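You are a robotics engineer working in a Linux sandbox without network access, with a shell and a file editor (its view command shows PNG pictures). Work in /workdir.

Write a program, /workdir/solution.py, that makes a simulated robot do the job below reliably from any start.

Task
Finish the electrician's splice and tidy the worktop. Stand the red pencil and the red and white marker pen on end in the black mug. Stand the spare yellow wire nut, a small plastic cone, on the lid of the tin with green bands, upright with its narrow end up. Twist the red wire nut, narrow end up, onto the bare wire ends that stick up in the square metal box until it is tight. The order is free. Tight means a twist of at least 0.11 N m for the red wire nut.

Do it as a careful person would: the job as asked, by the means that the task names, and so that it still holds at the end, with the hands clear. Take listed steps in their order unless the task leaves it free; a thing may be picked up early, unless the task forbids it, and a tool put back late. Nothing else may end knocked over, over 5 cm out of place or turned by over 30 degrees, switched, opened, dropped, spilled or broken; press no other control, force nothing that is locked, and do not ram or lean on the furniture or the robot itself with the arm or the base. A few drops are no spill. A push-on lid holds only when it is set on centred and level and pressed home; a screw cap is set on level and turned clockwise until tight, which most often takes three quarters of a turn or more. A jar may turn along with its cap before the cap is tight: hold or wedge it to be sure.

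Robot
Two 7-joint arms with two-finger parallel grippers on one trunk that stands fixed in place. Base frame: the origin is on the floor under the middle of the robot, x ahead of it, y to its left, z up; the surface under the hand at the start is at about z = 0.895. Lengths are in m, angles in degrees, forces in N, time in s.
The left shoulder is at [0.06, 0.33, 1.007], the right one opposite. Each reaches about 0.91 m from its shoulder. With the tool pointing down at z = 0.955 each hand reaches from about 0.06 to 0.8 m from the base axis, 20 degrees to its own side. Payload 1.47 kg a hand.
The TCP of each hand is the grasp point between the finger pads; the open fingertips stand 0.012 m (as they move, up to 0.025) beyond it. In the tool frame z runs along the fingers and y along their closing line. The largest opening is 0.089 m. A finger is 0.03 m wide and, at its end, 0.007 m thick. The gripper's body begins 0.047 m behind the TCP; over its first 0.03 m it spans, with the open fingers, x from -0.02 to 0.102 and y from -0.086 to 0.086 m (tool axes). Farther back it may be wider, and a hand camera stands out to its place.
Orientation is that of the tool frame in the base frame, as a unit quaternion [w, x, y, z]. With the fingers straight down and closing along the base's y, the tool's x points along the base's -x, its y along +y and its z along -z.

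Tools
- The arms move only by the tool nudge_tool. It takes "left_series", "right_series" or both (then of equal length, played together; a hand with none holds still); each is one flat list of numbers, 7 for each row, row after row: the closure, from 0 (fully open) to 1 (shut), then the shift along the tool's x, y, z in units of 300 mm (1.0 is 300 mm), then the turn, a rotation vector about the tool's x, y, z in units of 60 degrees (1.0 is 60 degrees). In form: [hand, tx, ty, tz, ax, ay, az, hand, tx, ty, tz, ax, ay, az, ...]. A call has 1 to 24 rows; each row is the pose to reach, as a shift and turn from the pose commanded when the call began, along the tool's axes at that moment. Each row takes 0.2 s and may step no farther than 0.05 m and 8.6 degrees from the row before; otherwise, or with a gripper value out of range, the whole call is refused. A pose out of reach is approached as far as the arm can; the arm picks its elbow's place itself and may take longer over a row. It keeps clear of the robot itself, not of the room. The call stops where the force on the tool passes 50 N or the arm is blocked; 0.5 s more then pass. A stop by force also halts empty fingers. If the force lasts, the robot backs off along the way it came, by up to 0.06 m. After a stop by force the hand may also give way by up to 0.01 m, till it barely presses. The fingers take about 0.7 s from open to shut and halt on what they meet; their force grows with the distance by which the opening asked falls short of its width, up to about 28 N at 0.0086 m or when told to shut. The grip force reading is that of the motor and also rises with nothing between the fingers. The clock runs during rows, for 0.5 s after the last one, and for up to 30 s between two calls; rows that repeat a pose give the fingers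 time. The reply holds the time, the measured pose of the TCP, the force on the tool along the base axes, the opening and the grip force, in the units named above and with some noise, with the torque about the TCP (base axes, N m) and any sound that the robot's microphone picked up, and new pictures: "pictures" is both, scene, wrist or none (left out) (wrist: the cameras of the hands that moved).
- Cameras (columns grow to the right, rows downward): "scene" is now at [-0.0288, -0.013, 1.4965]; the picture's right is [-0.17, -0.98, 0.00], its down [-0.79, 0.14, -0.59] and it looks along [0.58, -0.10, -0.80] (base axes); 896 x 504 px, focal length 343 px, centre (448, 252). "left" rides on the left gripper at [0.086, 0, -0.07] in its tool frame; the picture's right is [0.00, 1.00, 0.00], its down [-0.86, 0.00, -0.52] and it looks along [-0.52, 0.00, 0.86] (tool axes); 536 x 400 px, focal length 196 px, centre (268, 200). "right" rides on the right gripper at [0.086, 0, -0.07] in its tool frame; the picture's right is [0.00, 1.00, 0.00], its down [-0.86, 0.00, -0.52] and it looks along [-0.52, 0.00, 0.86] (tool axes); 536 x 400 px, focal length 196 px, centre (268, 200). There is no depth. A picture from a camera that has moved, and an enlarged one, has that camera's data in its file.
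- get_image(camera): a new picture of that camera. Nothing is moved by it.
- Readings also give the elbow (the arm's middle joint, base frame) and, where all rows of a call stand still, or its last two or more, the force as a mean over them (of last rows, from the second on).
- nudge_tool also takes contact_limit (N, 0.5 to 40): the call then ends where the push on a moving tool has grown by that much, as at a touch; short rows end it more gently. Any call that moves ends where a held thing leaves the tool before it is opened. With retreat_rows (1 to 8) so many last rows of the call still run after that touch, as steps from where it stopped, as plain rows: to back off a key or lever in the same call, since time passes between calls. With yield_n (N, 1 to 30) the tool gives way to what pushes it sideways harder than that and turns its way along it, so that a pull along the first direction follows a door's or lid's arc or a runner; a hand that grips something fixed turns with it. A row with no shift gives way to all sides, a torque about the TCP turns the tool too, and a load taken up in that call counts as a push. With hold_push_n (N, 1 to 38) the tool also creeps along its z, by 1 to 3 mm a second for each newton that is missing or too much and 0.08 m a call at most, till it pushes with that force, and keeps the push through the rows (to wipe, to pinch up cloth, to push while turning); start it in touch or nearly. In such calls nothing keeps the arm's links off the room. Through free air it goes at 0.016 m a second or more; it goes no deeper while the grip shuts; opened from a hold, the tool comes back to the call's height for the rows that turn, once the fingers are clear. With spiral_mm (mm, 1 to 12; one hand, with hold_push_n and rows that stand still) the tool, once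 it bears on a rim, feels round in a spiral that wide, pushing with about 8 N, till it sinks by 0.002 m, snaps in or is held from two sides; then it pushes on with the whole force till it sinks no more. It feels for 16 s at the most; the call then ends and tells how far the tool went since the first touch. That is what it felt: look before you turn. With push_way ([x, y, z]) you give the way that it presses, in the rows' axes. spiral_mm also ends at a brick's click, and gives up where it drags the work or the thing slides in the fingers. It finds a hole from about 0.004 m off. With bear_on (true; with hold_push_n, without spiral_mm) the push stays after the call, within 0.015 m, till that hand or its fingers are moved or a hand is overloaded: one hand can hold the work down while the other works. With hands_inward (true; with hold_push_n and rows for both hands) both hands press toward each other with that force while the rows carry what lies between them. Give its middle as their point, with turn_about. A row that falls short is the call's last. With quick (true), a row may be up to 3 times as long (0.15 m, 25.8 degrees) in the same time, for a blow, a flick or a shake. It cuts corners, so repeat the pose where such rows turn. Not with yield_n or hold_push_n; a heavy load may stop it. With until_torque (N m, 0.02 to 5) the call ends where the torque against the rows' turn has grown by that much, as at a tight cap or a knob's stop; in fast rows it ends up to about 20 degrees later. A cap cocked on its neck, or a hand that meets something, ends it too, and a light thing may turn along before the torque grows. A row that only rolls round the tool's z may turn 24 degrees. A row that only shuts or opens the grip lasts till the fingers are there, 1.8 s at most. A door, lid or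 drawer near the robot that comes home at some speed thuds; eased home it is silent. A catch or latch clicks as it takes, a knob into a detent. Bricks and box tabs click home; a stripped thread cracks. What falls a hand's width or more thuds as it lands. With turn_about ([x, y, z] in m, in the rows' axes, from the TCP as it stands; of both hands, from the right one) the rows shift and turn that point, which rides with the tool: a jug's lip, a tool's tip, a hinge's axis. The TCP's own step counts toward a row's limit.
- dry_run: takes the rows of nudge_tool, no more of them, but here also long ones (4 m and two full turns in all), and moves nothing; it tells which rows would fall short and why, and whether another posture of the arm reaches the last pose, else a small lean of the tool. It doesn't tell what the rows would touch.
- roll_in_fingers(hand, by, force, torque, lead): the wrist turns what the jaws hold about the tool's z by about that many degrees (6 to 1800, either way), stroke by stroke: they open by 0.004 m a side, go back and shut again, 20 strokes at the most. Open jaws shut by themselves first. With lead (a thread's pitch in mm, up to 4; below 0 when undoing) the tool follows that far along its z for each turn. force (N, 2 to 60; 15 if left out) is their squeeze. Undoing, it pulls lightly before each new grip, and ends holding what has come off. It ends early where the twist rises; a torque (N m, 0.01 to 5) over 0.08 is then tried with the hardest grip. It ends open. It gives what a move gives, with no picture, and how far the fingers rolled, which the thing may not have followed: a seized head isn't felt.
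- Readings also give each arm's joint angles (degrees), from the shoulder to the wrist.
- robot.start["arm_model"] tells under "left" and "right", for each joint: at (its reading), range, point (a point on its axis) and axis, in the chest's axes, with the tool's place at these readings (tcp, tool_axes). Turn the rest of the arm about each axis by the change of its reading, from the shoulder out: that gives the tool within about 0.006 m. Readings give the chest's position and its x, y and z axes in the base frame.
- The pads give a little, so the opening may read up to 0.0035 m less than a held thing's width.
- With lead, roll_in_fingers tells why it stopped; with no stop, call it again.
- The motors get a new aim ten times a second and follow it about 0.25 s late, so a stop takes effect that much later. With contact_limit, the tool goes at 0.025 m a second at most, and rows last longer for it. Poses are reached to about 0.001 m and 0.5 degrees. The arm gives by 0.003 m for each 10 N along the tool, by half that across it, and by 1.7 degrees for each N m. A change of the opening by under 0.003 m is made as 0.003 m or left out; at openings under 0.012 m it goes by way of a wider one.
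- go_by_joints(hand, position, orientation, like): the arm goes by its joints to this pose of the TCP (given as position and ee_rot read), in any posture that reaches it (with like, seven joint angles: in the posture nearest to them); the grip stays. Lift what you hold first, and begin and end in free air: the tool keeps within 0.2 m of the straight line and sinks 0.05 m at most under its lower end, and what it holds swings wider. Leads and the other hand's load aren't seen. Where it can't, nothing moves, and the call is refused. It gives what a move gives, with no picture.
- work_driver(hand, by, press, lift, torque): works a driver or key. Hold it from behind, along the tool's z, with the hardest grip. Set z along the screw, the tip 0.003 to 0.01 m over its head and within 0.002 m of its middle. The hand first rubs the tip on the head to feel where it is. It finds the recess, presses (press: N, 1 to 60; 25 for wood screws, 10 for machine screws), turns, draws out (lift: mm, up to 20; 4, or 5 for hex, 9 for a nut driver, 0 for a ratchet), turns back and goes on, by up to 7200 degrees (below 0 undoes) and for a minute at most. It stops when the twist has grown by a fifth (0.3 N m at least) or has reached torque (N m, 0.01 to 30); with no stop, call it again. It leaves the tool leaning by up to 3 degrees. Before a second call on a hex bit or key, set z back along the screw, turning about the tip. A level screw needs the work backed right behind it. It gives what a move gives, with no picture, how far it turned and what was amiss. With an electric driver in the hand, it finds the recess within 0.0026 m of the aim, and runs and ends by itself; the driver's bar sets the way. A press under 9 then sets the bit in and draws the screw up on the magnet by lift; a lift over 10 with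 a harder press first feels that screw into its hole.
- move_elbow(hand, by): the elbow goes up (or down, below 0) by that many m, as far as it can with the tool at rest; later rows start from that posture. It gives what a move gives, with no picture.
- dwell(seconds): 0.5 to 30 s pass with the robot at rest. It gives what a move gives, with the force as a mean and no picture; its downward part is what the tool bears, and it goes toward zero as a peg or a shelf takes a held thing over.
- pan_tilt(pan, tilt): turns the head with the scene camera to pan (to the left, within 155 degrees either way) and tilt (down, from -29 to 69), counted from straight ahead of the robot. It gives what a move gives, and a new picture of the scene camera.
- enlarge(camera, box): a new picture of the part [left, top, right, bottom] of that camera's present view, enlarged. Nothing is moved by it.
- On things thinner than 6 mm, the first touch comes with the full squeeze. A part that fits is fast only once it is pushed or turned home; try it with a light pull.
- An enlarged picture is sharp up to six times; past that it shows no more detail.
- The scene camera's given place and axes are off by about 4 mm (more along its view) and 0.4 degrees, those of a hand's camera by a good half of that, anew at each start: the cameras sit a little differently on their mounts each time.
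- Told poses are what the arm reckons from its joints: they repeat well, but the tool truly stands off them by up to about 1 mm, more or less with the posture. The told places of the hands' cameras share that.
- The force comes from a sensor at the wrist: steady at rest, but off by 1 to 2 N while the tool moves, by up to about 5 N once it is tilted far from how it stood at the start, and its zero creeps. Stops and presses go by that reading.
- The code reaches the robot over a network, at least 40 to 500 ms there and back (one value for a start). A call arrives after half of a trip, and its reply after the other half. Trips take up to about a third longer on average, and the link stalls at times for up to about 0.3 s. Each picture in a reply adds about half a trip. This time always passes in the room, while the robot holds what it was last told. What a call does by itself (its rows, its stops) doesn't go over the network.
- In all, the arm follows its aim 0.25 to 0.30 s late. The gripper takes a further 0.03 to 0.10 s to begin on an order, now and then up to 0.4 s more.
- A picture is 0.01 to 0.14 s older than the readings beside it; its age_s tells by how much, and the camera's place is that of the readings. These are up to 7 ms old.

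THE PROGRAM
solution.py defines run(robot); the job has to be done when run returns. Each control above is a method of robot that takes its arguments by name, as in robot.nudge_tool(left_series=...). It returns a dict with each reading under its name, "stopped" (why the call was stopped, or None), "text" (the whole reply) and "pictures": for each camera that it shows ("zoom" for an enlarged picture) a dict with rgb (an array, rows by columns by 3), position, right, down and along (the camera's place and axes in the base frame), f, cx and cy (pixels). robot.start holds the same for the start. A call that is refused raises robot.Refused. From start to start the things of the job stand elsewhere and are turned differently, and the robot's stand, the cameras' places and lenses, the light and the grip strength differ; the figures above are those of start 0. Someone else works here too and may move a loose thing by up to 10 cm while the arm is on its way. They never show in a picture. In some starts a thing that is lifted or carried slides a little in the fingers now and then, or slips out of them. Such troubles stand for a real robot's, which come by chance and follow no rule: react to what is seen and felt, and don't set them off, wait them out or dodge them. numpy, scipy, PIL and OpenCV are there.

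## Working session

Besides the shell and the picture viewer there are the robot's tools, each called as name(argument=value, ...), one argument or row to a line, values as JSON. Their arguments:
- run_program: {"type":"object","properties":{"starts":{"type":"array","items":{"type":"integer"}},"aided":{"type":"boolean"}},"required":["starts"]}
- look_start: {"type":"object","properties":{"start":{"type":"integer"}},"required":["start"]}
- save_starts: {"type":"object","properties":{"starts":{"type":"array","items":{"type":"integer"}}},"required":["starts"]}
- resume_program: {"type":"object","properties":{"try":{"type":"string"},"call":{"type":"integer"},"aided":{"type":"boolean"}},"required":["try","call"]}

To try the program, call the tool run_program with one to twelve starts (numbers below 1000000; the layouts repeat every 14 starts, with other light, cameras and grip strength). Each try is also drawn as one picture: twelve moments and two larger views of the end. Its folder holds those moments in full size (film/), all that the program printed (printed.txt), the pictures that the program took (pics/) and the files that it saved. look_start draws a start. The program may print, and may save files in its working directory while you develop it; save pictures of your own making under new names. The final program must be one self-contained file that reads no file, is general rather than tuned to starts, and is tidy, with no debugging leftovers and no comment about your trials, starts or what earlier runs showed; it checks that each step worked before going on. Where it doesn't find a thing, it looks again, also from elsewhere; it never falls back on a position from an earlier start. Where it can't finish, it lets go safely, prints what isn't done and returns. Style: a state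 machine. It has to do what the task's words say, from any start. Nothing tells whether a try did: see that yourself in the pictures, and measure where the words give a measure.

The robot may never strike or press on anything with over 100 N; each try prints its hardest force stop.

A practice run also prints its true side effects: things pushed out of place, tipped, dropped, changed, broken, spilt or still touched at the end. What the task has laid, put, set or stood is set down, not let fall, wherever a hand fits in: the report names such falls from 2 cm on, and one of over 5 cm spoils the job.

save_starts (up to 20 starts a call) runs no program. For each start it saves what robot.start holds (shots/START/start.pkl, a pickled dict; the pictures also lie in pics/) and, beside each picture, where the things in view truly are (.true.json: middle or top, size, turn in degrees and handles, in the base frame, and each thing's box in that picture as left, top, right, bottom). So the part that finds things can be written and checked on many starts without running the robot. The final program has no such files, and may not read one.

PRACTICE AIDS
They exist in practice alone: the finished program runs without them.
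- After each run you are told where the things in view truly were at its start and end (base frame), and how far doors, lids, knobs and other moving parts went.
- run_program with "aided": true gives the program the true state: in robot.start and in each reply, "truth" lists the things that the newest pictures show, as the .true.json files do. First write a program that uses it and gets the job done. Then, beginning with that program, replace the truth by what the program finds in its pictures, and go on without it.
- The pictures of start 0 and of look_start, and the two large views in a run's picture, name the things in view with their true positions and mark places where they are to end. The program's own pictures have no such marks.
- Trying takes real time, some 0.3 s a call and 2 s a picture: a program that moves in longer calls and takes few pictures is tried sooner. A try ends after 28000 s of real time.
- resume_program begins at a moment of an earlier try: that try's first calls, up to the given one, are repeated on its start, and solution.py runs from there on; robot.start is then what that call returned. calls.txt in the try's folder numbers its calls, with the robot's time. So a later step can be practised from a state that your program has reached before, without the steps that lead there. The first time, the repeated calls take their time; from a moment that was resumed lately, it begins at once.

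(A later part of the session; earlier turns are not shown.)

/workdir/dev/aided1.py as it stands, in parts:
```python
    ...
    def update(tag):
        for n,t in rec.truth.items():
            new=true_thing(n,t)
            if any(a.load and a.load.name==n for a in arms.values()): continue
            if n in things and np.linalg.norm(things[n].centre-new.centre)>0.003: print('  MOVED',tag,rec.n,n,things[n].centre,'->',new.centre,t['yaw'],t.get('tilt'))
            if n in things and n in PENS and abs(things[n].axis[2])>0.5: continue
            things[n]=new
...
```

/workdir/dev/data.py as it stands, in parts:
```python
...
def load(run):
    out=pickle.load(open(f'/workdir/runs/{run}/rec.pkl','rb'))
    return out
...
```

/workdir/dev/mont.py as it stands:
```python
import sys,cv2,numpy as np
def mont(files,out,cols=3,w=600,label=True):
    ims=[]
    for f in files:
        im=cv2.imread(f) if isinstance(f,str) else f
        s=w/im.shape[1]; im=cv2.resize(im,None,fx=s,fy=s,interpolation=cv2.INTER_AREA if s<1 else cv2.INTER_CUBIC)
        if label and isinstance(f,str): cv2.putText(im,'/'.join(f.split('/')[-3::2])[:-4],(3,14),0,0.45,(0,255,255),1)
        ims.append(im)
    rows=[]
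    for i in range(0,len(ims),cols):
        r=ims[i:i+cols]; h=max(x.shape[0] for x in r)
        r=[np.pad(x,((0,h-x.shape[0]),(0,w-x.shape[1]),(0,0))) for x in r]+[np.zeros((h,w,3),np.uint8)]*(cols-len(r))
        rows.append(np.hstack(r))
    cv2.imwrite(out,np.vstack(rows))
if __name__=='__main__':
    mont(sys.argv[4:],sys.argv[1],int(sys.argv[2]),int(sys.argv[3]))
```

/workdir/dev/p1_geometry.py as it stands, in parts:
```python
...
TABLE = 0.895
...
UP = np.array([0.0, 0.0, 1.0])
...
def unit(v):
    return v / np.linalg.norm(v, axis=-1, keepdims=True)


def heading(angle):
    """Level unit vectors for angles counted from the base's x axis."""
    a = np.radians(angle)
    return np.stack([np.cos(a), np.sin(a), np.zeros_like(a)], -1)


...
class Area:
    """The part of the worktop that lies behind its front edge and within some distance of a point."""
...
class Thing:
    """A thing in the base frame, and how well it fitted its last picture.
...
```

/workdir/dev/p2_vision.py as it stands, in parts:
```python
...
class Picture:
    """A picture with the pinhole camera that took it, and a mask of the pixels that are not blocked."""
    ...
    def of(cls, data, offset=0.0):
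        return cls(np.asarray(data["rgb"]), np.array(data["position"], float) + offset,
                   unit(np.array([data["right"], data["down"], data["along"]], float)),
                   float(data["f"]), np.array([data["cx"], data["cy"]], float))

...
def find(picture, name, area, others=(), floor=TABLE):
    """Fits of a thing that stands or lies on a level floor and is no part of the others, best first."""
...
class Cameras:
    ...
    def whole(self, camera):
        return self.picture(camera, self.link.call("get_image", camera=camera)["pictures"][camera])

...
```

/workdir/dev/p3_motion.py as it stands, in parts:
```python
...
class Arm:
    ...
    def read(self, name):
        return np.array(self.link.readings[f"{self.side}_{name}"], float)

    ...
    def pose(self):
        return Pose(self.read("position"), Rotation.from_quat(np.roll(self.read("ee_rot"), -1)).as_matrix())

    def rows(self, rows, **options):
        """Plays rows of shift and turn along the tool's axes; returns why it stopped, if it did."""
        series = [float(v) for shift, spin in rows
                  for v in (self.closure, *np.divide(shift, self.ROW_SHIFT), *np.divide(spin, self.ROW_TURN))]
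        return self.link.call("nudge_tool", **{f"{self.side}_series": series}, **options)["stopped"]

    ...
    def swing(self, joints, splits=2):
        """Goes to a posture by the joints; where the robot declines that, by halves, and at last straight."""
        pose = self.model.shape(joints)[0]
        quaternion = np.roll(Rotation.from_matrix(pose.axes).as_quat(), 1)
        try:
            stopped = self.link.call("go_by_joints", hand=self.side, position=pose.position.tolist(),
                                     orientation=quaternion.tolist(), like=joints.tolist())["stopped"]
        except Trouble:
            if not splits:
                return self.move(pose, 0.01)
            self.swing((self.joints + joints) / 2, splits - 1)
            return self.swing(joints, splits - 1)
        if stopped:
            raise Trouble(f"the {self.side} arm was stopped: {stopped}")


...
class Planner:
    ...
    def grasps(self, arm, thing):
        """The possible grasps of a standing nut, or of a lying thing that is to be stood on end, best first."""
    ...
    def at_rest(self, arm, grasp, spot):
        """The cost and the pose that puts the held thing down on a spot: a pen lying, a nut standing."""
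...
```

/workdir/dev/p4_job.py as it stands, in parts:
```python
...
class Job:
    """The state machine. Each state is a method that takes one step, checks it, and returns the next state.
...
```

run_program(
  starts=[1000,1001,1002,1003,1004,1005,1006,1007,1008,1009,1010,1011],
)

```text
start 1000: the program ran to its end; ended at 546 s after 448 calls; force stops 0; side effects: nut yellow tipped; picture: runs/018_start1000/film.png
truly, at the start (base frame, m): pencil middle [0.603, -0.181, 0.899], turned -1.0 degrees; mug2 top [0.459, 0.295, 0.902], turned -16.0 degrees; marker pen middle [0.643, 0.073, 0.904], turned -151.0 degrees; yellow wire nut middle [0.658, -0.287, 0.908], turned 122.0 degrees; enamel tin middle [0.525, -0.305, 0.955], turned 105.0 degrees; junction box middle [0.65, 0.19, 0.925], turned 180.0 degrees; spare mug middle [0.476, 0.29, 0.942], turned -16.0 degrees; red wire nut middle [0.52, 0.15, 0.908], turned 180.0 degrees; long driver bit middle [0.685, -0.05, 0.898], turned -92.0 degrees; brass knob middle [0.7, -0.23, 0.91], turned 180.0 degrees
truly, at the end (base frame, m): pencil middle [0.441, 0.298, 0.973], turned 4.0 degrees; marker pen middle [0.444, 0.286, 0.968], turned -147.0 degrees; yellow wire nut middle [0.709, -0.262, 0.903], turned 85.0 degrees; enamel tin middle [0.525, -0.305, 0.955], turned 105.0 degrees; junction box middle [0.652, 0.192, 0.925], turned 178.0 degrees
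truly, parts that move: flat battery release tab slides from 0 (shut) to 2 (open) mm: -0 at the start, -0 to -0 on the way, -0 at the end; peninsula end upper drawer slides from 0 (shut) to 434 (open) mm: 0 at the start, 0 to 0 on the way, 0 at the end; impact driver direction slider slides from 0 (shut) to 8 (open) mm: 0 at the start, 0 to 0 on the way, 0 at the end; impact driver trigger slides from 0 (shut) to 8 (open) mm: -0 at the start, -0 to -0 on the way, -0 at the end; driver battery release tab slides from 0 (shut) to 2 (open) mm: -0 at the start, -0 to -0 on the way, -0 at the end; cordless drill direction slider slides from 0 (shut) to 8 (open) mm: 0 at the start, 0 to 0 on the way, 0 at the end; fourth hinge screw slides from 0 (shut) to 13 (open) mm: 13 at the start, 13 to 13 on the way, 13 at the end; third hinge screw slides from 0 (shut) to 13 (open) mm: 13 at the start, 13 to 13 on the way, 13 at the end
yellow nut: the right hand was stopped: stopped in row 4 (right hand): the held thing left the tool; the commanded pose is now the measured one
yellow nut: the right arm was stopped: stopped (right hand): the held thing left the tool; the commanded pose is now the measured one
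yellow nut: no hand can take it where it lies; the others go first
yellow nut: no hand can take it where it lies; the others go first
yellow nut: no hand can take it where it lies; the others go first
yellow nut: no hand can take it where it lies; the others go first
yellow nut: no hand can take it where it lies; the others go first
yellow nut: no hand can take it where it lies; the others go first
yellow nut: no hand can take it where it lies; the others go first
yellow nut: no hand can take it where it lies; the others go first
yellow nut: no hand can take it where it lies; the others go first
Not done: the yellow wire nut does not stand on the tin.

start 1001: the program ran to its end; ended at 296 s after 195 calls; force stops 0; side effects: none; picture: runs/018_start1001/film.png
truly, at the start (base frame, m): pencil middle [0.516, -0.097, 0.899], turned -28.0 degrees; mug2 top [0.658, 0.488, 0.902], turned -100.0 degrees; marker pen middle [0.545, 0.335, 0.904], turned -2.0 degrees; yellow wire nut middle [0.466, -0.386, 0.908], turned -100.0 degrees; enamel tin middle [0.624, -0.236, 0.955], turned 59.0 degrees; junction box middle [0.509, 0.195, 0.925], turned -87.0 degrees; red wire nut middle [0.57, 0.05, 0.908], turned 180.0 degrees
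truly, at the end (base frame, m): pencil middle [0.674, 0.477, 0.973], turned 129.0 degrees; mug2 top [0.658, 0.488, 0.902], turned -100.0 degrees; marker pen middle [0.664, 0.471, 0.968], turned 108.0 degrees; yellow wire nut middle [0.658, -0.322, 1.028], turned -84.0 degrees; enamel tin middle [0.657, -0.321, 0.955], turned 60.0 degrees; junction box middle [0.51, 0.194, 0.925], turned -87.0 degrees
truly, parts that move: peninsula end upper drawer slides from 0 (shut) to 434 (open) mm: 0 at the start, 0 to 0 on the way, 0 at the end; peninsula middle second door turns from 0 (shut) to 100 (open) degrees: 0 at the start, 0 to 0 on the way, 0 at the end; driver battery release tab slides from 0 (shut) to 2 (open) mm: -0 at the start, -0 to -0 on the way, -0 at the end; impact driver direction slider slides from 0 (shut) to 8 (open) mm: 0 at the start, 0 to 0 on the way, 0 at the end; third hinge screw slides from 0 (shut) to 13 (open) mm: 13 at the start, 13 to 13 on the way, 13 at the end; second hinge screw slides from 0 (shut) to 13 (open) mm: 0 at the start, 0 to 0 on the way, 0 at the end; first hinge screw slides from 0 (shut) to 13 (open) mm: 0 at the start, 0 to 0 on the way, 0 at the end; cordless drill direction slider slides from 0 (shut) to 8 (open) mm: 0 at the start, 0 to 0 on the way, 0 at the end
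yellow nut: the tin has been moved
The job is done.

start 1002: the program ran to its end; ended at 300 s after 218 calls; force stops 0; side effects: none; picture: runs/018_start1002/film.png
truly, at the start (base frame, m): pencil middle [0.622, -0.062, 0.899], turned 95.0 degrees; mug2 top [0.541, 0.333, 0.902], turned 83.0 degrees; marker pen middle [0.681, 0.431, 0.904], turned 76.0 degrees; yellow wire nut middle [0.578, -0.089, 0.908], turned -166.0 degrees; enamel tin middle [0.511, -0.265, 0.955], turned 107.0 degrees; junction box middle [0.672, 0.135, 0.925], turned 91.0 degrees; spare mug middle [0.543, 0.351, 0.942], turned 83.0 degrees; red wire nut middle [0.57, 0.1, 0.908], turned 180.0 degrees
truly, at the end (base frame, m): pencil middle [0.522, 0.329, 0.974], turned 172.0 degrees; mug2 top [0.541, 0.333, 0.902], turned 83.0 degrees; marker pen middle [0.537, 0.349, 0.967], turned -80.0 degrees; yellow wire nut middle [0.51, -0.262, 1.028], turned -151.0 degrees; enamel tin middle [0.511, -0.265, 0.955], turned 107.0 degrees; junction box middle [0.674, 0.137, 0.925], turned 90.0 degrees
truly, parts that move: peninsula end upper drawer slides from 0 (shut) to 434 (open) mm: 0 at the start, 0 to 0 on the way, 0 at the end; flat battery release tab slides from 0 (shut) to 2 (open) mm: -0 at the start, -0 to -0 on the way, -0 at the end; peninsula middle first door turns from 0 (shut) to 100 (open) degrees: 0 at the start, 0 to 0 on the way, 0 at the end; peninsula end second drawer slides from 0 (shut) to 434 (open) mm: 0 at the start, 0 to 0 on the way, 0 at the end
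pencil: the left hand was stopped: stopped in row 4 (left hand): the held thing left the tool; the commanded pose is now the measured one
The job is done.

start 1003: the program ran to its end; ended at 392 s after 225 calls; force stops 0; side effects: none; picture: runs/018_start1003/film.png
truly, at the start (base frame, m): pencil middle [0.618, -0.221, 0.899], turned 71.0 degrees; mug2 top [0.504, 0.34, 0.902], turned -14.0 degrees; marker pen middle [0.458, 0.177, 0.904], turned -5.0 degrees; yellow wire nut middle [0.555, -0.361, 0.908], turned 101.0 degrees; enamel tin middle [0.457, -0.365, 0.955], turned -136.0 degrees; junction box middle [0.627, 0.093, 0.925], turned -115.0 degrees; red wire nut middle [0.52, 0.1, 0.908], turned -180.0 degrees; spare mug middle [0.521, 0.336, 0.942], turned -14.0 degrees
truly, at the end (base frame, m): pencil middle [0.498, 0.321, 0.974], turned -125.0 degrees; mug2 top [0.504, 0.34, 0.902], turned -14.0 degrees; marker pen middle [0.503, 0.36, 0.968], turned -100.0 degrees; yellow wire nut middle [0.459, -0.365, 1.028], turned 179.0 degrees; enamel tin middle [0.457, -0.365, 0.955], turned -136.0 degrees; junction box middle [0.628, 0.092, 0.925], turned -113.0 degrees
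truly, parts that move: flat battery release tab slides from 0 (shut) to 2 (open) mm: -0 at the start, -0 to -0 on the way, -0 at the end; peninsula end upper drawer slides from 0 (shut) to 434 (open) mm: 0 at the start, 0 to 0 on the way, 0 at the end; driver battery release tab slides from 0 (shut) to 2 (open) mm: -0 at the start, -0 to -0 on the way, -0 at the end; impact driver direction slider slides from 0 (shut) to 8 (open) mm: 0 at the start, 0 to 0 on the way, 0 at the end
pencil: the right hand was stopped: stopped in row 4 (right hand): the held thing left the tool; the commanded pose is now the measured one
The job is done.

start 1004: the program ran to its end; ended at 350 s after 193 calls; force stops 0; side effects: none; picture: runs/018_start1004/film.png
truly, at the start (base frame, m): pencil middle [0.564, -0.107, 0.899], turned 91.0 degrees; mug2 top [0.639, 0.269, 0.902], turned 87.0 degrees; marker pen middle [0.52, 0.25, 0.904], turned 72.0 degrees; yellow wire nut middle [0.45, -0.338, 0.908], turned -170.0 degrees; enamel tin middle [0.553, -0.305, 0.955], turned -93.0 degrees; junction box middle [0.653, 0.098, 0.925], turned -112.0 degrees; red wire nut middle [0.52, 0.1, 0.908], turned 180.0 degrees; spare mug middle [0.64, 0.287, 0.942], turned 87.0 degrees
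truly, at the end (base frame, m): pencil middle [0.658, 0.259, 0.974], turned -52.0 degrees; mug2 top [0.639, 0.269, 0.902], turned 87.0 degrees; marker pen middle [0.64, 0.251, 0.968], turned 88.0 degrees; yellow wire nut middle [0.553, -0.307, 1.028], turned -19.0 degrees; enamel tin middle [0.553, -0.305, 0.955], turned -93.0 degrees; junction box middle [0.654, 0.096, 0.925], turned -111.0 degrees
truly, parts that move: peninsula end upper drawer slides from 0 (shut) to 434 (open) mm: 0 at the start, 0 to 0 on the way, 0 at the end; flat battery release tab slides from 0 (shut) to 2 (open) mm: -0 at the start, -0 to -0 on the way, -0 at the end; impact driver direction slider slides from 0 (shut) to 8 (open) mm: 0 at the start, 0 to 0 on the way, 0 at the end; impact driver trigger slides from 0 (shut) to 8 (open) mm: -0 at the start, -0 to -0 on the way, -0 at the end; driver battery release tab slides from 0 (shut) to 2 (open) mm: -0 at the start, -0 to -0 on the way, -0 at the end; peninsula middle second door turns from 0 (shut) to 100 (open) degrees: 0 at the start, 0 to 0 on the way, 0 at the end; cordless drill direction slider slides from 0 (shut) to 8 (open) mm: 0 at the start, 0 to 0 on the way, 0 at the end; fourth hinge screw slides from 0 (shut) to 13 (open) mm: 13 at the start, 13 to 13 on the way, 13 at the end
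The job is done.

start 1005: the program ran to its end; ended at 403 s after 222 calls; force stops 0; side effects: none; picture: runs/018_start1005/film.png
truly, at the start (base frame, m): pencil middle [0.372, 0.111, 0.899], turned -72.0 degrees; mug2 top [0.554, 0.521, 0.902], turned -150.0 degrees; marker pen middle [0.488, 0.346, 0.904], turned 134.0 degrees; yellow wire nut middle [0.632, -0.165, 0.908], turned 114.0 degrees; enamel tin middle [0.634, -0.333, 0.955], turned -15.0 degrees; junction box middle [0.55, 0.141, 0.925], turned -169.0 degrees; red wire nut middle [0.47, 0.15, 0.908], turned 180.0 degrees; long driver bit middle [0.635, -0.05, 0.898], turned -92.0 degrees; spare mug middle [0.539, 0.512, 0.942], turned -150.0 degrees
truly, at the end (base frame, m): pencil middle [0.56, 0.538, 0.973], turned -108.0 degrees; mug2 top [0.554, 0.521, 0.902], turned -150.0 degrees; marker pen middle [0.544, 0.537, 0.969], turned -60.0 degrees; yellow wire nut middle [0.636, -0.331, 1.028], turned 100.0 degrees; enamel tin middle [0.634, -0.333, 0.955], turned -15.0 degrees; junction box middle [0.551, 0.141, 0.925], turned -167.0 degrees; spare mug middle [0.539, 0.512, 0.942], turned -150.0 degrees
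truly, parts that move: flat battery release tab slides from 0 (shut) to 2 (open) mm: -0 at the start, -0 to -0 on the way, -0 at the end; peninsula end upper drawer slides from 0 (shut) to 434 (open) mm: 0 at the start, 0 to 0 on the way, 0 at the end; driver battery release tab slides from 0 (shut) to 2 (open) mm: -0 at the start, -0 to -0 on the way, -0 at the end; impact driver direction slider slides from 0 (shut) to 8 (open) mm: 0 at the start, 0 to 0 on the way, 0 at the end; third hinge screw slides from 0 (shut) to 13 (open) mm: 13 at the start, 13 to 13 on the way, 13 at the end; fourth hinge screw slides from 0 (shut) to 13 (open) mm: 13 at the start, 13 to 13 on the way, 13 at the end; second hinge screw slides from 0 (shut) to 13 (open) mm: 0 at the start, 0 to 0 on the way, 0 at the end; impact driver trigger slides from 0 (shut) to 8 (open) mm: -0 at the start, -0 to -0 on the way, -0 at the end
pencil: the fingers did not shut on it
The job is done.

start 1006: the program ran to its end; ended at 290 s after 196 calls; force stops 0; side effects: none; picture: runs/018_start1006/film.png
truly, at the start (base frame, m): pencil middle [0.476, 0.187, 0.899], turned 86.0 degrees; mug2 top [0.587, 0.27, 0.902], turned 86.0 degrees; marker pen middle [0.554, 0.467, 0.904], turned -41.0 degrees; yellow wire nut middle [0.522, -0.215, 0.908], turned 76.0 degrees; enamel tin middle [0.559, -0.359, 0.955], turned -69.0 degrees; junction box middle [0.621, 0.151, 0.925], turned -164.0 degrees; red wire nut middle [0.52, 0.15, 0.908], turned 180.0 degrees; spare mug middle [0.588, 0.288, 0.942], turned 86.0 degrees
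truly, at the end (base frame, m): pencil middle [0.599, 0.287, 0.974], turned -94.0 degrees; mug2 top [0.587, 0.27, 0.902], turned 86.0 degrees; marker pen middle [0.58, 0.254, 0.967], turned 68.0 degrees; yellow wire nut middle [0.557, -0.361, 1.028], turned 62.0 degrees; enamel tin middle [0.559, -0.359, 0.955], turned -69.0 degrees; junction box middle [0.622, 0.149, 0.925], turned -163.0 degrees
truly, parts that move: flat battery release tab slides from 0 (shut) to 2 (open) mm: -0 at the start, -0 to -0 on the way, -0 at the end; peninsula end upper drawer slides from 0 (shut) to 434 (open) mm: 0 at the start, 0 to 0 on the way, 0 at the end; driver battery release tab slides from 0 (shut) to 2 (open) mm: -0 at the start, -0 to -0 on the way, -0 at the end; impact driver direction slider slides from 0 (shut) to 8 (open) mm: 0 at the start, 0 to 0 on the way, 0 at the end; impact driver trigger slides from 0 (shut) to 8 (open) mm: -0 at the start, -0 to -0 on the way, -0 at the end; drill battery release tab slides from 0 (shut) to 2 (open) mm: -0 at the start, -0 to -0 on the way, -0 at the end; cordless drill direction slider slides from 0 (shut) to 8 (open) mm: 0 at the start, 0 to 0 on the way, 0 at the end; peninsula end second drawer slides from 0 (shut) to 434 (open) mm: 0 at the start, 0 to 0 on the way, 0 at the end
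The job is done.

start 1007: the program ran to its end; ended at 303 s after 199 calls; force stops 0; side effects: none; picture: runs/018_start1007/film.png
truly, at the start (base frame, m): pencil middle [0.568, -0.082, 0.899], turned 28.0 degrees; mug2 top [0.566, 0.254, 0.902], turned -164.0 degrees; marker pen middle [0.519, 0.43, 0.904], turned 163.0 degrees; yellow wire nut middle [0.425, -0.116, 0.908], turned 62.0 degrees; enamel tin middle [0.538, -0.241, 0.955], turned -4.0 degrees; junction box middle [0.659, 0.122, 0.925], turned 179.0 degrees; spare mug middle [0.549, 0.249, 0.942], turned -164.0 degrees; red wire nut middle [0.52, 0.1, 0.908], turned 180.0 degrees; long driver bit middle [0.685, -0.1, 0.898], turned -92.0 degrees
truly, at the end (base frame, m): pencil middle [0.564, 0.284, 0.985], turned -75.0 degrees; mug2 top [0.566, 0.254, 0.902], turned -164.0 degrees; marker pen middle [0.559, 0.236, 0.969], turned -106.0 degrees; yellow wire nut middle [0.54, -0.242, 1.028], turned 47.0 degrees; enamel tin middle [0.538, -0.241, 0.955], turned -4.0 degrees; junction box middle [0.66, 0.122, 0.925], turned 177.0 degrees
truly, parts that move: flat battery release tab slides from 0 (shut) to 2 (open) mm: -0 at the start, -0 to -0 on the way, -0 at the end; peninsula end upper drawer slides from 0 (shut) to 434 (open) mm: 0 at the start, 0 to 0 on the way, 0 at the end; driver battery release tab slides from 0 (shut) to 2 (open) mm: -0 at the start, -0 to -0 on the way, -0 at the end; peninsula middle first door turns from 0 (shut) to 100 (open) degrees: 0 at the start, 0 to 0 on the way, 0 at the end; fourth hinge screw slides from 0 (shut) to 13 (open) mm: 13 at the start, 13 to 13 on the way, 13 at the end; third hinge screw slides from 0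 (shut) to 13 (open) mm: 13 at the start, 13 to 13 on the way, 13 at the end; impact driver direction slider slides from 0 (shut) to 8 (open) mm: 0 at the start, 0 to 0 on the way, 0 at the end; peninsula end second drawer slides from 0 (shut) to 434 (open) mm: 0 at the start, 0 to 0 on the way, 0 at the end
The job is done.

start 1008: the program ran to its end; ended at 314 s after 203 calls; force stops 0; side effects: none; picture: runs/018_start1008/film.png
truly, at the start (base frame, m): pencil middle [0.384, -0.253, 0.899], turned -108.0 degrees; mug2 top [0.496, 0.421, 0.902], turned 103.0 degrees; marker pen middle [0.456, 0.223, 0.904], turned 70.0 degrees; yellow wire nut middle [0.51, -0.395, 0.908], turned -92.0 degrees; enamel tin middle [0.63, -0.475, 0.955], turned -28.0 degrees; junction box middle [0.593, 0.02, 0.925], turned -161.0 degrees; red wire nut middle [0.47, 0.05, 0.908], turned -180.0 degrees; spare mug middle [0.492, 0.438, 0.942], turned 103.0 degrees; long driver bit middle [0.635, -0.15, 0.898], turned -92.0 degrees
truly, at the end (base frame, m): pencil middle [0.515, 0.413, 0.974], turned 131.0 degrees; mug2 top [0.496, 0.421, 0.902], turned 103.0 degrees; marker pen middle [0.479, 0.422, 0.967], turned -10.0 degrees; yellow wire nut middle [0.63, -0.474, 1.028], turned -62.0 degrees; enamel tin middle [0.63, -0.475, 0.955], turned -28.0 degrees; junction box middle [0.593, 0.02, 0.925], turned -159.0 degrees; spare mug middle [0.492, 0.438, 0.942], turned 103.0 degrees
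truly, parts that move: flat battery release tab slides from 0 (shut) to 2 (open) mm: -0 at the start, -0 to -0 on the way, -0 at the end; peninsula end upper drawer slides from 0 (shut) to 434 (open) mm: 0 at the start, 0 to 0 on the way, 0 at the end; driver battery release tab slides from 0 (shut) to 2 (open) mm: -0 at the start, -0 to -0 on the way, -0 at the end; impact driver direction slider slides from 0 (shut) to 8 (open) mm: 0 at the start, 0 to 0 on the way, 0 at the end; impact driver trigger slides from 0 (shut) to 8 (open) mm: -0 at the start, -0 to -0 on the way, -0 at the end; third hinge screw slides from 0 (shut) to 13 (open) mm: 13 at the start, 13 to 13 on the way, 13 at the end; drill battery release tab slides from 0 (shut) to 2 (open) mm: -0 at the start, -0 to -0 on the way, -0 at the end; cordless drill direction slider slides from 0 (shut) to 8 (open) mm: 0 at the start, 0 to 0 on the way, 0 at the end
The job is done.

start 1009: the program ran to its end; ended at 366 s after 213 calls; force stops 0; side effects: none; picture: runs/018_start1009/film.png
truly, at the start (base frame, m): pencil middle [0.487, -0.233, 0.899], turned -147.0 degrees; mug2 top [0.605, 0.328, 0.902], turned 8.0 degrees; marker pen middle [0.519, 0.354, 0.904], turned 79.0 degrees; yellow wire nut middle [0.603, -0.109, 0.908], turned -98.0 degrees; enamel tin middle [0.566, -0.014, 0.955], turned 96.0 degrees; junction box middle [0.622, 0.168, 0.925], turned 178.0 degrees; red wire nut middle [0.52, 0.1, 0.908], turned 180.0 degrees; long driver bit middle [0.685, -0.1, 0.898], turned -92.0 degrees; spare mug middle [0.623, 0.33, 0.942], turned 8.0 degrees
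truly, at the end (base frame, m): pencil middle [0.596, 0.311, 0.973], turned 43.0 degrees; mug2 top [0.605, 0.328, 0.902], turned 8.0 degrees; marker pen middle [0.602, 0.344, 0.968], turned 99.0 degrees; yellow wire nut middle [0.607, 0.038, 1.028], turned 128.0 degrees; enamel tin middle [0.606, 0.039, 0.955], turned 96.0 degrees; junction box middle [0.624, 0.167, 0.925], turned -179.0 degrees
truly, parts that move: flat battery release tab slides from 0 (shut) to 2 (open) mm: -0 at the start, -0 to -0 on the way, -0 at the end; peninsula end upper drawer slides from 0 (shut) to 434 (open) mm: 0 at the start, 0 to 0 on the way, 0 at the end; second hinge screw slides from 0 (shut) to 13 (open) mm: 0 at the start, 0 to 0 on the way, 0 at the end; first hinge screw slides from 0 (shut) to 13 (open) mm: 0 at the start, 0 to 0 on the way, 0 at the end; driver battery release tab slides from 0 (shut) to 2 (open) mm: -0 at the start, -0 to -0 on the way, -0 at the end; peninsula end second drawer slides from 0 (shut) to 434 (open) mm: 0 at the start, 0 to 0 on the way, 0 at the end; drill battery release tab slides from 0 (shut) to 2 (open) mm: -0 at the start, -0 to -0 on the way, -0 at the end
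yellow nut: the tin has been moved
The job is done.

start 1010: the program ran to its end; ended at 310 s after 205 calls; force stops 0; side effects: none; picture: runs/018_start1010/film.png
truly, at the start (base frame, m): pencil middle [0.594, -0.062, 0.899], turned -138.0 degrees; mug2 top [0.468, 0.412, 0.902], turned 59.0 degrees; marker pen middle [0.601, 0.141, 0.904], turned 101.0 degrees; yellow wire nut middle [0.498, -0.304, 0.908], turned 28.0 degrees; enamel tin middle [0.606, -0.327, 0.955], turned -3.0 degrees; junction box middle [0.622, 0.356, 0.925], turned -88.0 degrees; red wire nut middle [0.52, 0.1, 0.908], turned 180.0 degrees; spare mug middle [0.477, 0.427, 0.942], turned 59.0 degrees; long driver bit middle [0.685, -0.1, 0.898], turned -92.0 degrees
truly, at the end (base frame, m): pencil middle [0.456, 0.428, 0.974], turned 148.0 degrees; mug2 top [0.468, 0.412, 0.902], turned 59.0 degrees; marker pen middle [0.453, 0.416, 0.967], turned 173.0 degrees; yellow wire nut middle [0.606, -0.33, 1.028], turned -168.0 degrees; enamel tin middle [0.606, -0.327, 0.955], turned -3.0 degrees; junction box middle [0.623, 0.354, 0.925], turned -87.0 degrees; spare mug middle [0.477, 0.427, 0.942], turned 59.0 degrees
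truly, parts that move: flat battery release tab slides from 0 (shut) to 2 (open) mm: -0 at the start, -0 to -0 on the way, -0 at the end; peninsula end upper drawer slides from 0 (shut) to 434 (open) mm: 0 at the start, 0 to 0 on the way, 0 at the end; third hinge screw slides from 0 (shut) to 13 (open) mm: 13 at the start, 13 to 13 on the way, 13 at the end; impact driver direction slider slides from 0 (shut) to 8 (open) mm: 0 at the start, 0 to 0 on the way, 0 at the end; fourth hinge screw slides from 0 (shut) to 13 (open) mm: 13 at the start, 13 to 13 on the way, 13 at the end; impact driver trigger slides from 0 (shut) to 8 (open) mm: -0 at the start, -0 to -0 on the way, -0 at the end; driver battery release tab slides from 0 (shut) to 2 (open) mm: -0 at the start, -0 to -0 on the way, -0 at the end; peninsula middle second door turns from 0 (shut) to 100 (open) degrees: 0 at the start, 0 to 0 on the way, 0 at the end
The job is done.

start 1011: the program ran to its end; ended at 548 s after 398 calls; force stops 0; side effects: none; picture: runs/018_start1011/film.png
truly, at the start (base frame, m): pencil middle [0.58, 0.026, 0.899], turned -33.0 degrees; mug2 top [0.589, 0.312, 0.902], turned -89.0 degrees; marker pen middle [0.553, 0.413, 0.904], turned 153.0 degrees; yellow wire nut middle [0.504, -0.108, 0.908], turned 58.0 degrees; enamel tin middle [0.566, -0.298, 0.955], turned 99.0 degrees; junction box middle [0.65, 0.14, 0.925], turned 180.0 degrees; red wire nut middle [0.52, 0.1, 0.908], turned 180.0 degrees; spare mug middle [0.589, 0.294, 0.942], turned -89.0 degrees
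truly, at the end (base frame, m): pencil middle [0.599, 0.329, 0.973], turned -99.0 degrees; mug2 top [0.589, 0.312, 0.902], turned -89.0 degrees; marker pen middle [0.588, 0.33, 0.968], turned 97.0 degrees; yellow wire nut middle [0.568, -0.302, 1.028], turned -2.0 degrees; enamel tin middle [0.566, -0.298, 0.955], turned 99.0 degrees; junction box middle [0.651, 0.138, 0.925], turned -179.0 degrees
truly, parts that move: peninsula end upper drawer slides from 0 (shut) to 434 (open) mm: 0 at the start, 0 to 0 on the way, 0 at the end; flat battery release tab slides from 0 (shut) to 2 (open) mm: -0 at the start, -0 to -0 on the way, -0 at the end; driver battery release tab slides from 0 (shut) to 2 (open) mm: -0 at the start, -0 to -0 on the way, -0 at the end; peninsula middle first door turns from 0 (shut) to 100 (open) degrees: 0 at the start, 0 to 0 on the way, 0 at the end; cordless drill direction slider slides from 0 (shut) to 8 (open) mm: 0 at the start, 0 to 0 on the way, 0 at the end; impact driver direction slider slides from 0 (shut) to 8 (open) mm: 0 at the start, 0 to 0 on the way, 0 at the end; fourth hinge screw slides from 0 (shut) to 13 (open) mm: 13 at the start, 13 to 13 on the way, 13 at the end; third hinge screw slides from 0 (shut) to 13 (open) mm: 13 at the start, 13 to 13 on the way, 13 at the end
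red nut: the left arm was stopped: stopped (left hand): the held thing left the tool; the commanded pose is now the measured one
red nut: the red nut is no longer where it was
red nut: the right arm was stopped: stopped (right hand): the held thing left the tool; the commanded pose is now the measured one
The job is done.
```

View /workdir/runs/018_start1000/film.png

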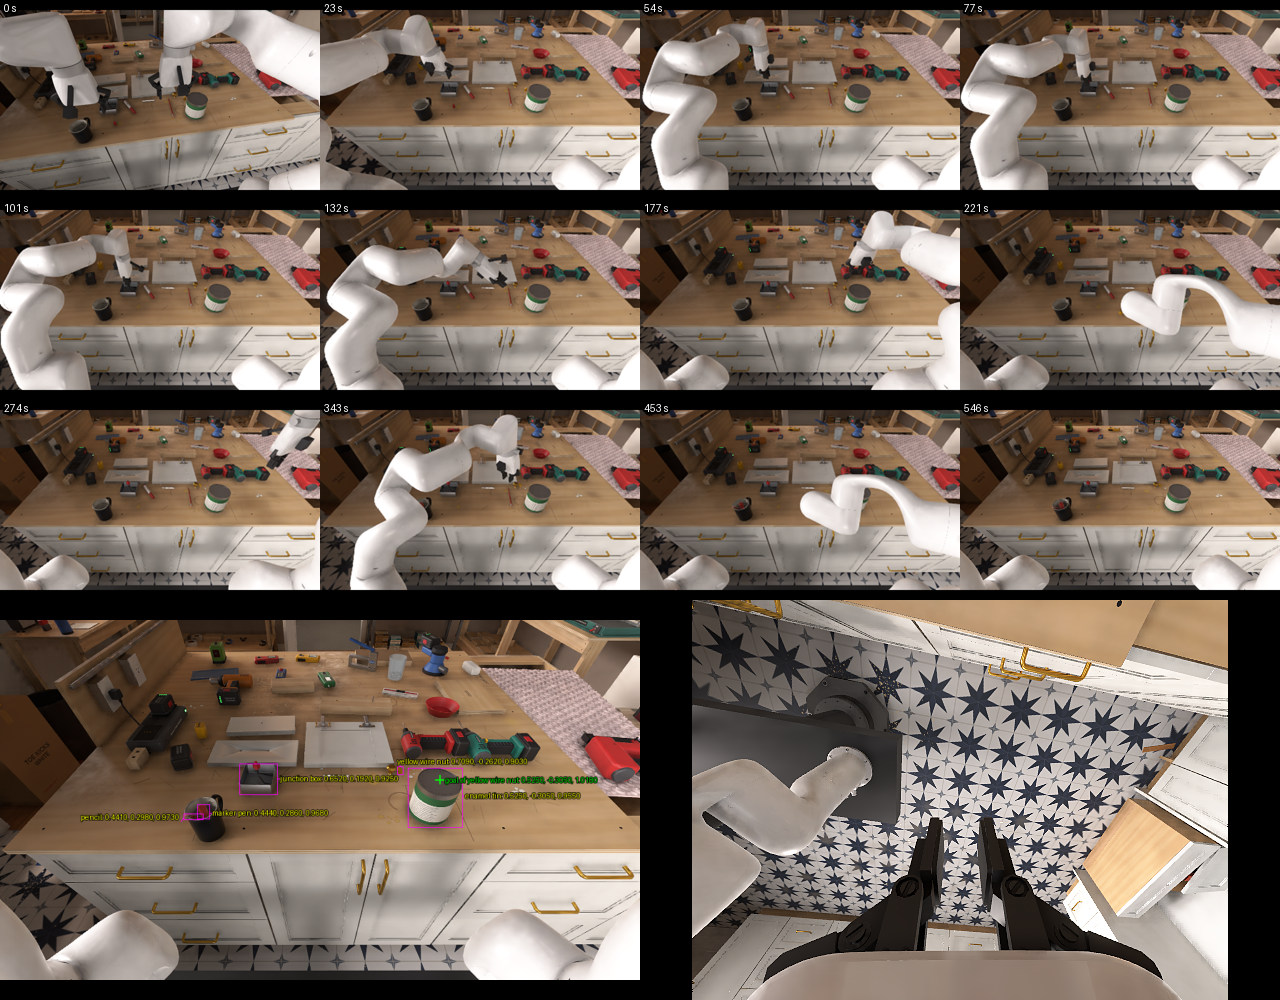

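```bash
cd /workdir; ls runs/018_start1000/ runs/018_start1000/film; ls runs/018_start1000/pics | wc -l;  ls runs/018_start1000/pics | tail -8; awk '{print $4}' runs/018_start1000/calls.txt | tr '\n' ' ' | sed 's/nudge_tool/n/g; s/go_by_joints/J/g; s/enlarge/e/g; s/get_image/I/g' | fold -w 200
```

```text
runs/018_start1000/:
calls.txt
film
film.png
pics
printed.txt
solution.py

runs/018_start1000/film:
00_0s.png
01_23s.png
02_54s.png
03_77s.png
04_101s.png
05_132s.png
06_177s.png
07_221s.png
08_274s.png
09_343s.png
10_453s.png
11_546s.png
398
490_zoom.json
490_zoom.png
491_zoom.json
491_zoom.png
492_zoom.json
492_zoom.png
493_zoom.json
493_zoom.png
J J J J J J pan_tilt e e e e e e e e J J n I e J I e n J e J J J e J J I n n n n n n J J e n e n n n n n n n n n n n n n n n n n n n n n n n n n n n n n n n n n n n n n J I e e J I e J I e J J J n J J
 J e n I n n n n n n J J e e e e e e e e J I e J J J J I e n J J e n I n n n n n J J J J n n n n J J J e e e e e e e e J J J I e J J I e n J e n I n n n n n n J J n n J J e e e e e e e e J J J I e J J
 I e n J J e e e e e e e e J J J I e J I e J J n J J J J e n I n n n n n J J J J I n n I n n J J I e e J J I e e J J n I e n J J e I n n n n J J J e n n n I n n J J J I e e J J J n I e J J J J I e n J
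 J e e e e e e e e J J J I e J J I e n J J e e e e e e e e J J J I e J J I e n J J e e e e e e e e J J J I e J J I e n J J e e e e e e e e J J J I e J J I e n J J e e e e e e e e J J J I e J J I e n J
 J e e e e e e e e J J J I e J J I e n J J e e e e e e e e J J J I e J J I e n J J e e e e e e e e e e 
```

```bash
cd /workdir/dev; cat t_plan.py | head -30; cat > t_lying.py <<'EOF'
import sys,pickle,time
for f in ('p1_geometry','p2_vision','p3_motion','p4_job'): exec(open(f'/workdir/dev/{f}.py').read())
np.set_printoptions(precision=2,suppress=True,linewidth=200)
class R: pass
def mk(n=6):
    r=R(); r.start=pickle.load(open(f'/workdir/shots/{n}/start.pkl','rb')); r.Refused=Exception
    return Job(r)
if __name__=='__main__':
    J=mk(); P=J.planner
    J.things.update(tin=Thing('tin',np.array([.525,-.305,TABLE]),heading(0.)),mug=Thing('mug',np.array([.459,.295,TABLE]),heading(-16.)),box=Thing('box',np.array([.65,.19,TABLE]),heading(0.)))
    for yaw in (85.,-95.):
        nut=Thing('yellow nut',np.array([.709,-.262,TABLE+.0062]),unit(heading(yaw)-.13*UP))
        for a in J.arms.values():
            for g in P.grasps(a,nut):
                print(yaw,a.side,round(g.pose.tilt),round(g.cost,2),[round(P.at_rest(a,g,np.array([x,y,TABLE]))[0],1) for x,y in ((.48,0),(.48,-.1),(.48,.1),(.56,0))])
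EOF
python3 t_lying.py
```

```text
exec(open('/workdir/dev/common.py').read()); exec(open('/workdir/dev/p3_motion.py').read())
import json
NAMES={'pencil':'pencil','marker pen':'marker','yellow wire nut':'yellow nut','red wire nut':'red nut','enamel tin':'tin','junction box':'box','mug2':'mug'}
def layout(s):
    out={}
    for k in (s,s+14):
        for f in glob.glob(f'/workdir/shots/{k}/pics/*.true.json'):
            for t in json.load(open(f))['things']:
                if t['name'] in NAMES: out.setdefault(NAMES[t['name']],true_thing(NAMES[t['name']],t))
    return out
class FakeRobot:
    def __init__(s,start): s.start=start
if __name__=='__main__':
  for s in range(14):
    st=pickle.load(open(f'/workdir/shots/{s}/start.pkl','rb')); link=Link(FakeRobot(st)); arms={h:Arm(link,h) for h in('left','right')}
    things=layout(s); plan=Planner(things,arms.values())
    if len(things)<7: print('missing',set(SIZES)-set(things))
    for name in NUTS+PENS:
        if name not in things: continue
        t0=time.time(); line=f'{s:2d} {name:10s} {things[name].centre[:2]*100} '
        for h,arm in arms.items():
            gs=plan.grasps(arm,things[name])
            if not gs: line+=f' | {h} none'; continue
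            def dc(g):
                if name=='red nut': return plan.on_wire(arm,g,170)[:2]
                if name=='yellow nut': return plan.on_tin(arm,g)[:2]
                return plan.in_mug(arm,g,30)[::2]
            kinds={}
            for g in gs: kinds.setdefault(round(g.pose.tilt),g)
            res=[(g,*dc(g)) for g in kinds.values()]; g,c,p=min(res,key=lambda r:r[0].cost+r[1])
85.0 right 10 0.46 [inf, inf, inf, inf]
85.0 right 25 0.78 [inf, inf, inf, inf]
85.0 right -10 1.02 [np.float64(1.4), np.float64(1.5), np.float64(1.5), np.float64(1.7)]
85.0 right 35 2.24 [inf, inf, inf, inf]
85.0 right -25 2.3 [np.float64(0.4), np.float64(0.4), np.float64(0.3), np.float64(0.3)]
-95.0 right 35 0.11 [inf, inf, inf, inf]
-95.0 right 25 0.15 [inf, inf, inf, inf]
-95.0 right 45 0.17 [np.float64(0.8), np.float64(0.8), np.float64(0.8), np.float64(0.8)]
-95.0 right 10 0.39 [inf, inf, inf, inf]
-95.0 right 55 0.43 [0.0, 0.0, 0.0, 0.0]
-95.0 right -10 1.05 [np.float64(1.4), np.float64(1.5), np.float64(1.5), np.float64(1.7)]
-95.0 right -25 1.73 [np.float64(0.4), np.float64(0.4), np.float64(0.3), np.float64(0.3)]
```

```bash
cd /workdir; ls runs/018_start1000/pics | grep png | tail -32 | tr '\n' ' '; python3 - <<'EOF'
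import sys; sys.path.insert(0,'dev')
import cv2,glob
from mont import mont
fs=sorted(glob.glob('runs/018_start1000/pics/*.png'))
sel=[f for f in fs if 'right' in f][-2:]
i=fs.index(sel[-1]); sel+=fs[i+1:i+2]
print(sel)
mont([cv2.imread(f) for f in sel],'v/v.png',3,530,False)
EOF
```

```text
445_zoom.png 446_zoom.png 447_zoom.png 448_zoom.png 449_zoom.png 450_zoom.png 454_right.png 455_zoom.png 458_right.png 459_zoom.png 463_zoom.png 464_zoom.png 465_zoom.png 466_zoom.png 467_zoom.png 468_zoom.png 469_zoom.png 470_zoom.png 475_right.png 476_zoom.png 479_right.png 480_zoom.png 484_zoom.png 485_zoom.png 486_zoom.png 487_zoom.png 488_zoom.png 489_zoom.png 490_zoom.png 491_zoom.png 492_zoom.png 493_zoom.png ['runs/018_start1000/pics/475_right.png', 'runs/018_start1000/pics/479_right.png', 'runs/018_start1000/pics/480_zoom.png']
```

View /workdir/v/v.png

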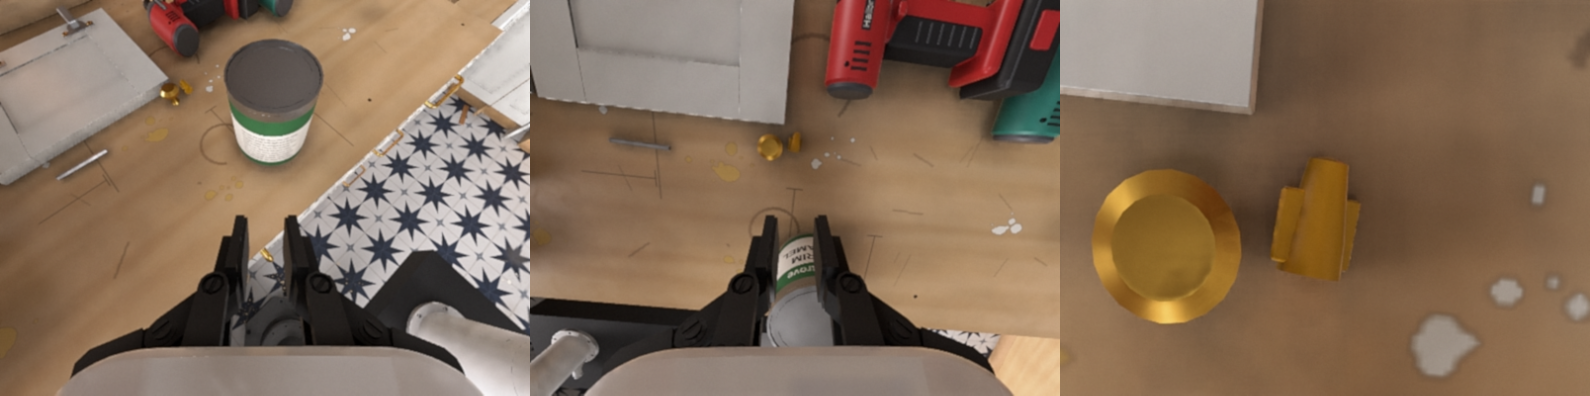

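```bash
cd /workdir; cat runs/018_start1000/pics/480_zoom.json | head -c 600; cat > /tmp/c.py <<'EOF'
import sys; sys.path.insert(0,'/workdir/dev')
from t_lying import *
import json
def ld(n):
    f='/workdir/runs/018_start1000/pics/'+n; d=json.load(open(f+'.json')); d['rgb']=cv2.imread(f+'.png')[...,::-1].copy(); return Picture.of(d)
print(find(ld('480_zoom'),'yellow nut',Area()))
EOF
python3 /tmp/c.py
```

```text
{"position": [0.7138, -0.2629, 1.1757], "right": [0.1013, -0.9949, -0.0035], "down": [-0.9553, -0.0983, 0.2788], "along": [-0.2777, -0.0249, -0.9603], "f": 1170.7, "cx": 259.0, "cy": 555.2, "age_s": 0.037}[Thing(name='yellow nut', centre=array([ 0.71, -0.26,  0.9 ]), axis=array([ 0.98, -0.17, -0.13]), score=np.float32(0.6750346)), Thing(name='yellow nut', centre=array([ 0.71, -0.26,  0.9 ]), axis=array([-0.98, -0.15, -0.13]), score=np.float32(0.56397027)), Thing(name='yellow nut', centre=array([ 0.72, -0.26,  0.91]), axis=array([0., 0., 1.]), score=np.float32(0.5429351)), Thing(name='yellow nut', centre=array([ 0.7 , -0.24,  0.9 ]), axis=array([-0.98,  0.18, -0.12]), score=np.float32(0.4345141)), Thing(name='yellow nut', centre=array([ 0.7 , -0.24,  0.9 ]), axis=array([ 0.97,  0.21, -0.12]), score=np.float32(0.42473766)), Thing(name='yellow nut', centre=array([ 0.71, -0.23,  0.9 ]), axis=array([-0.5 , -0.86, -0.13]), score=np.float32(0.4206121))]
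```

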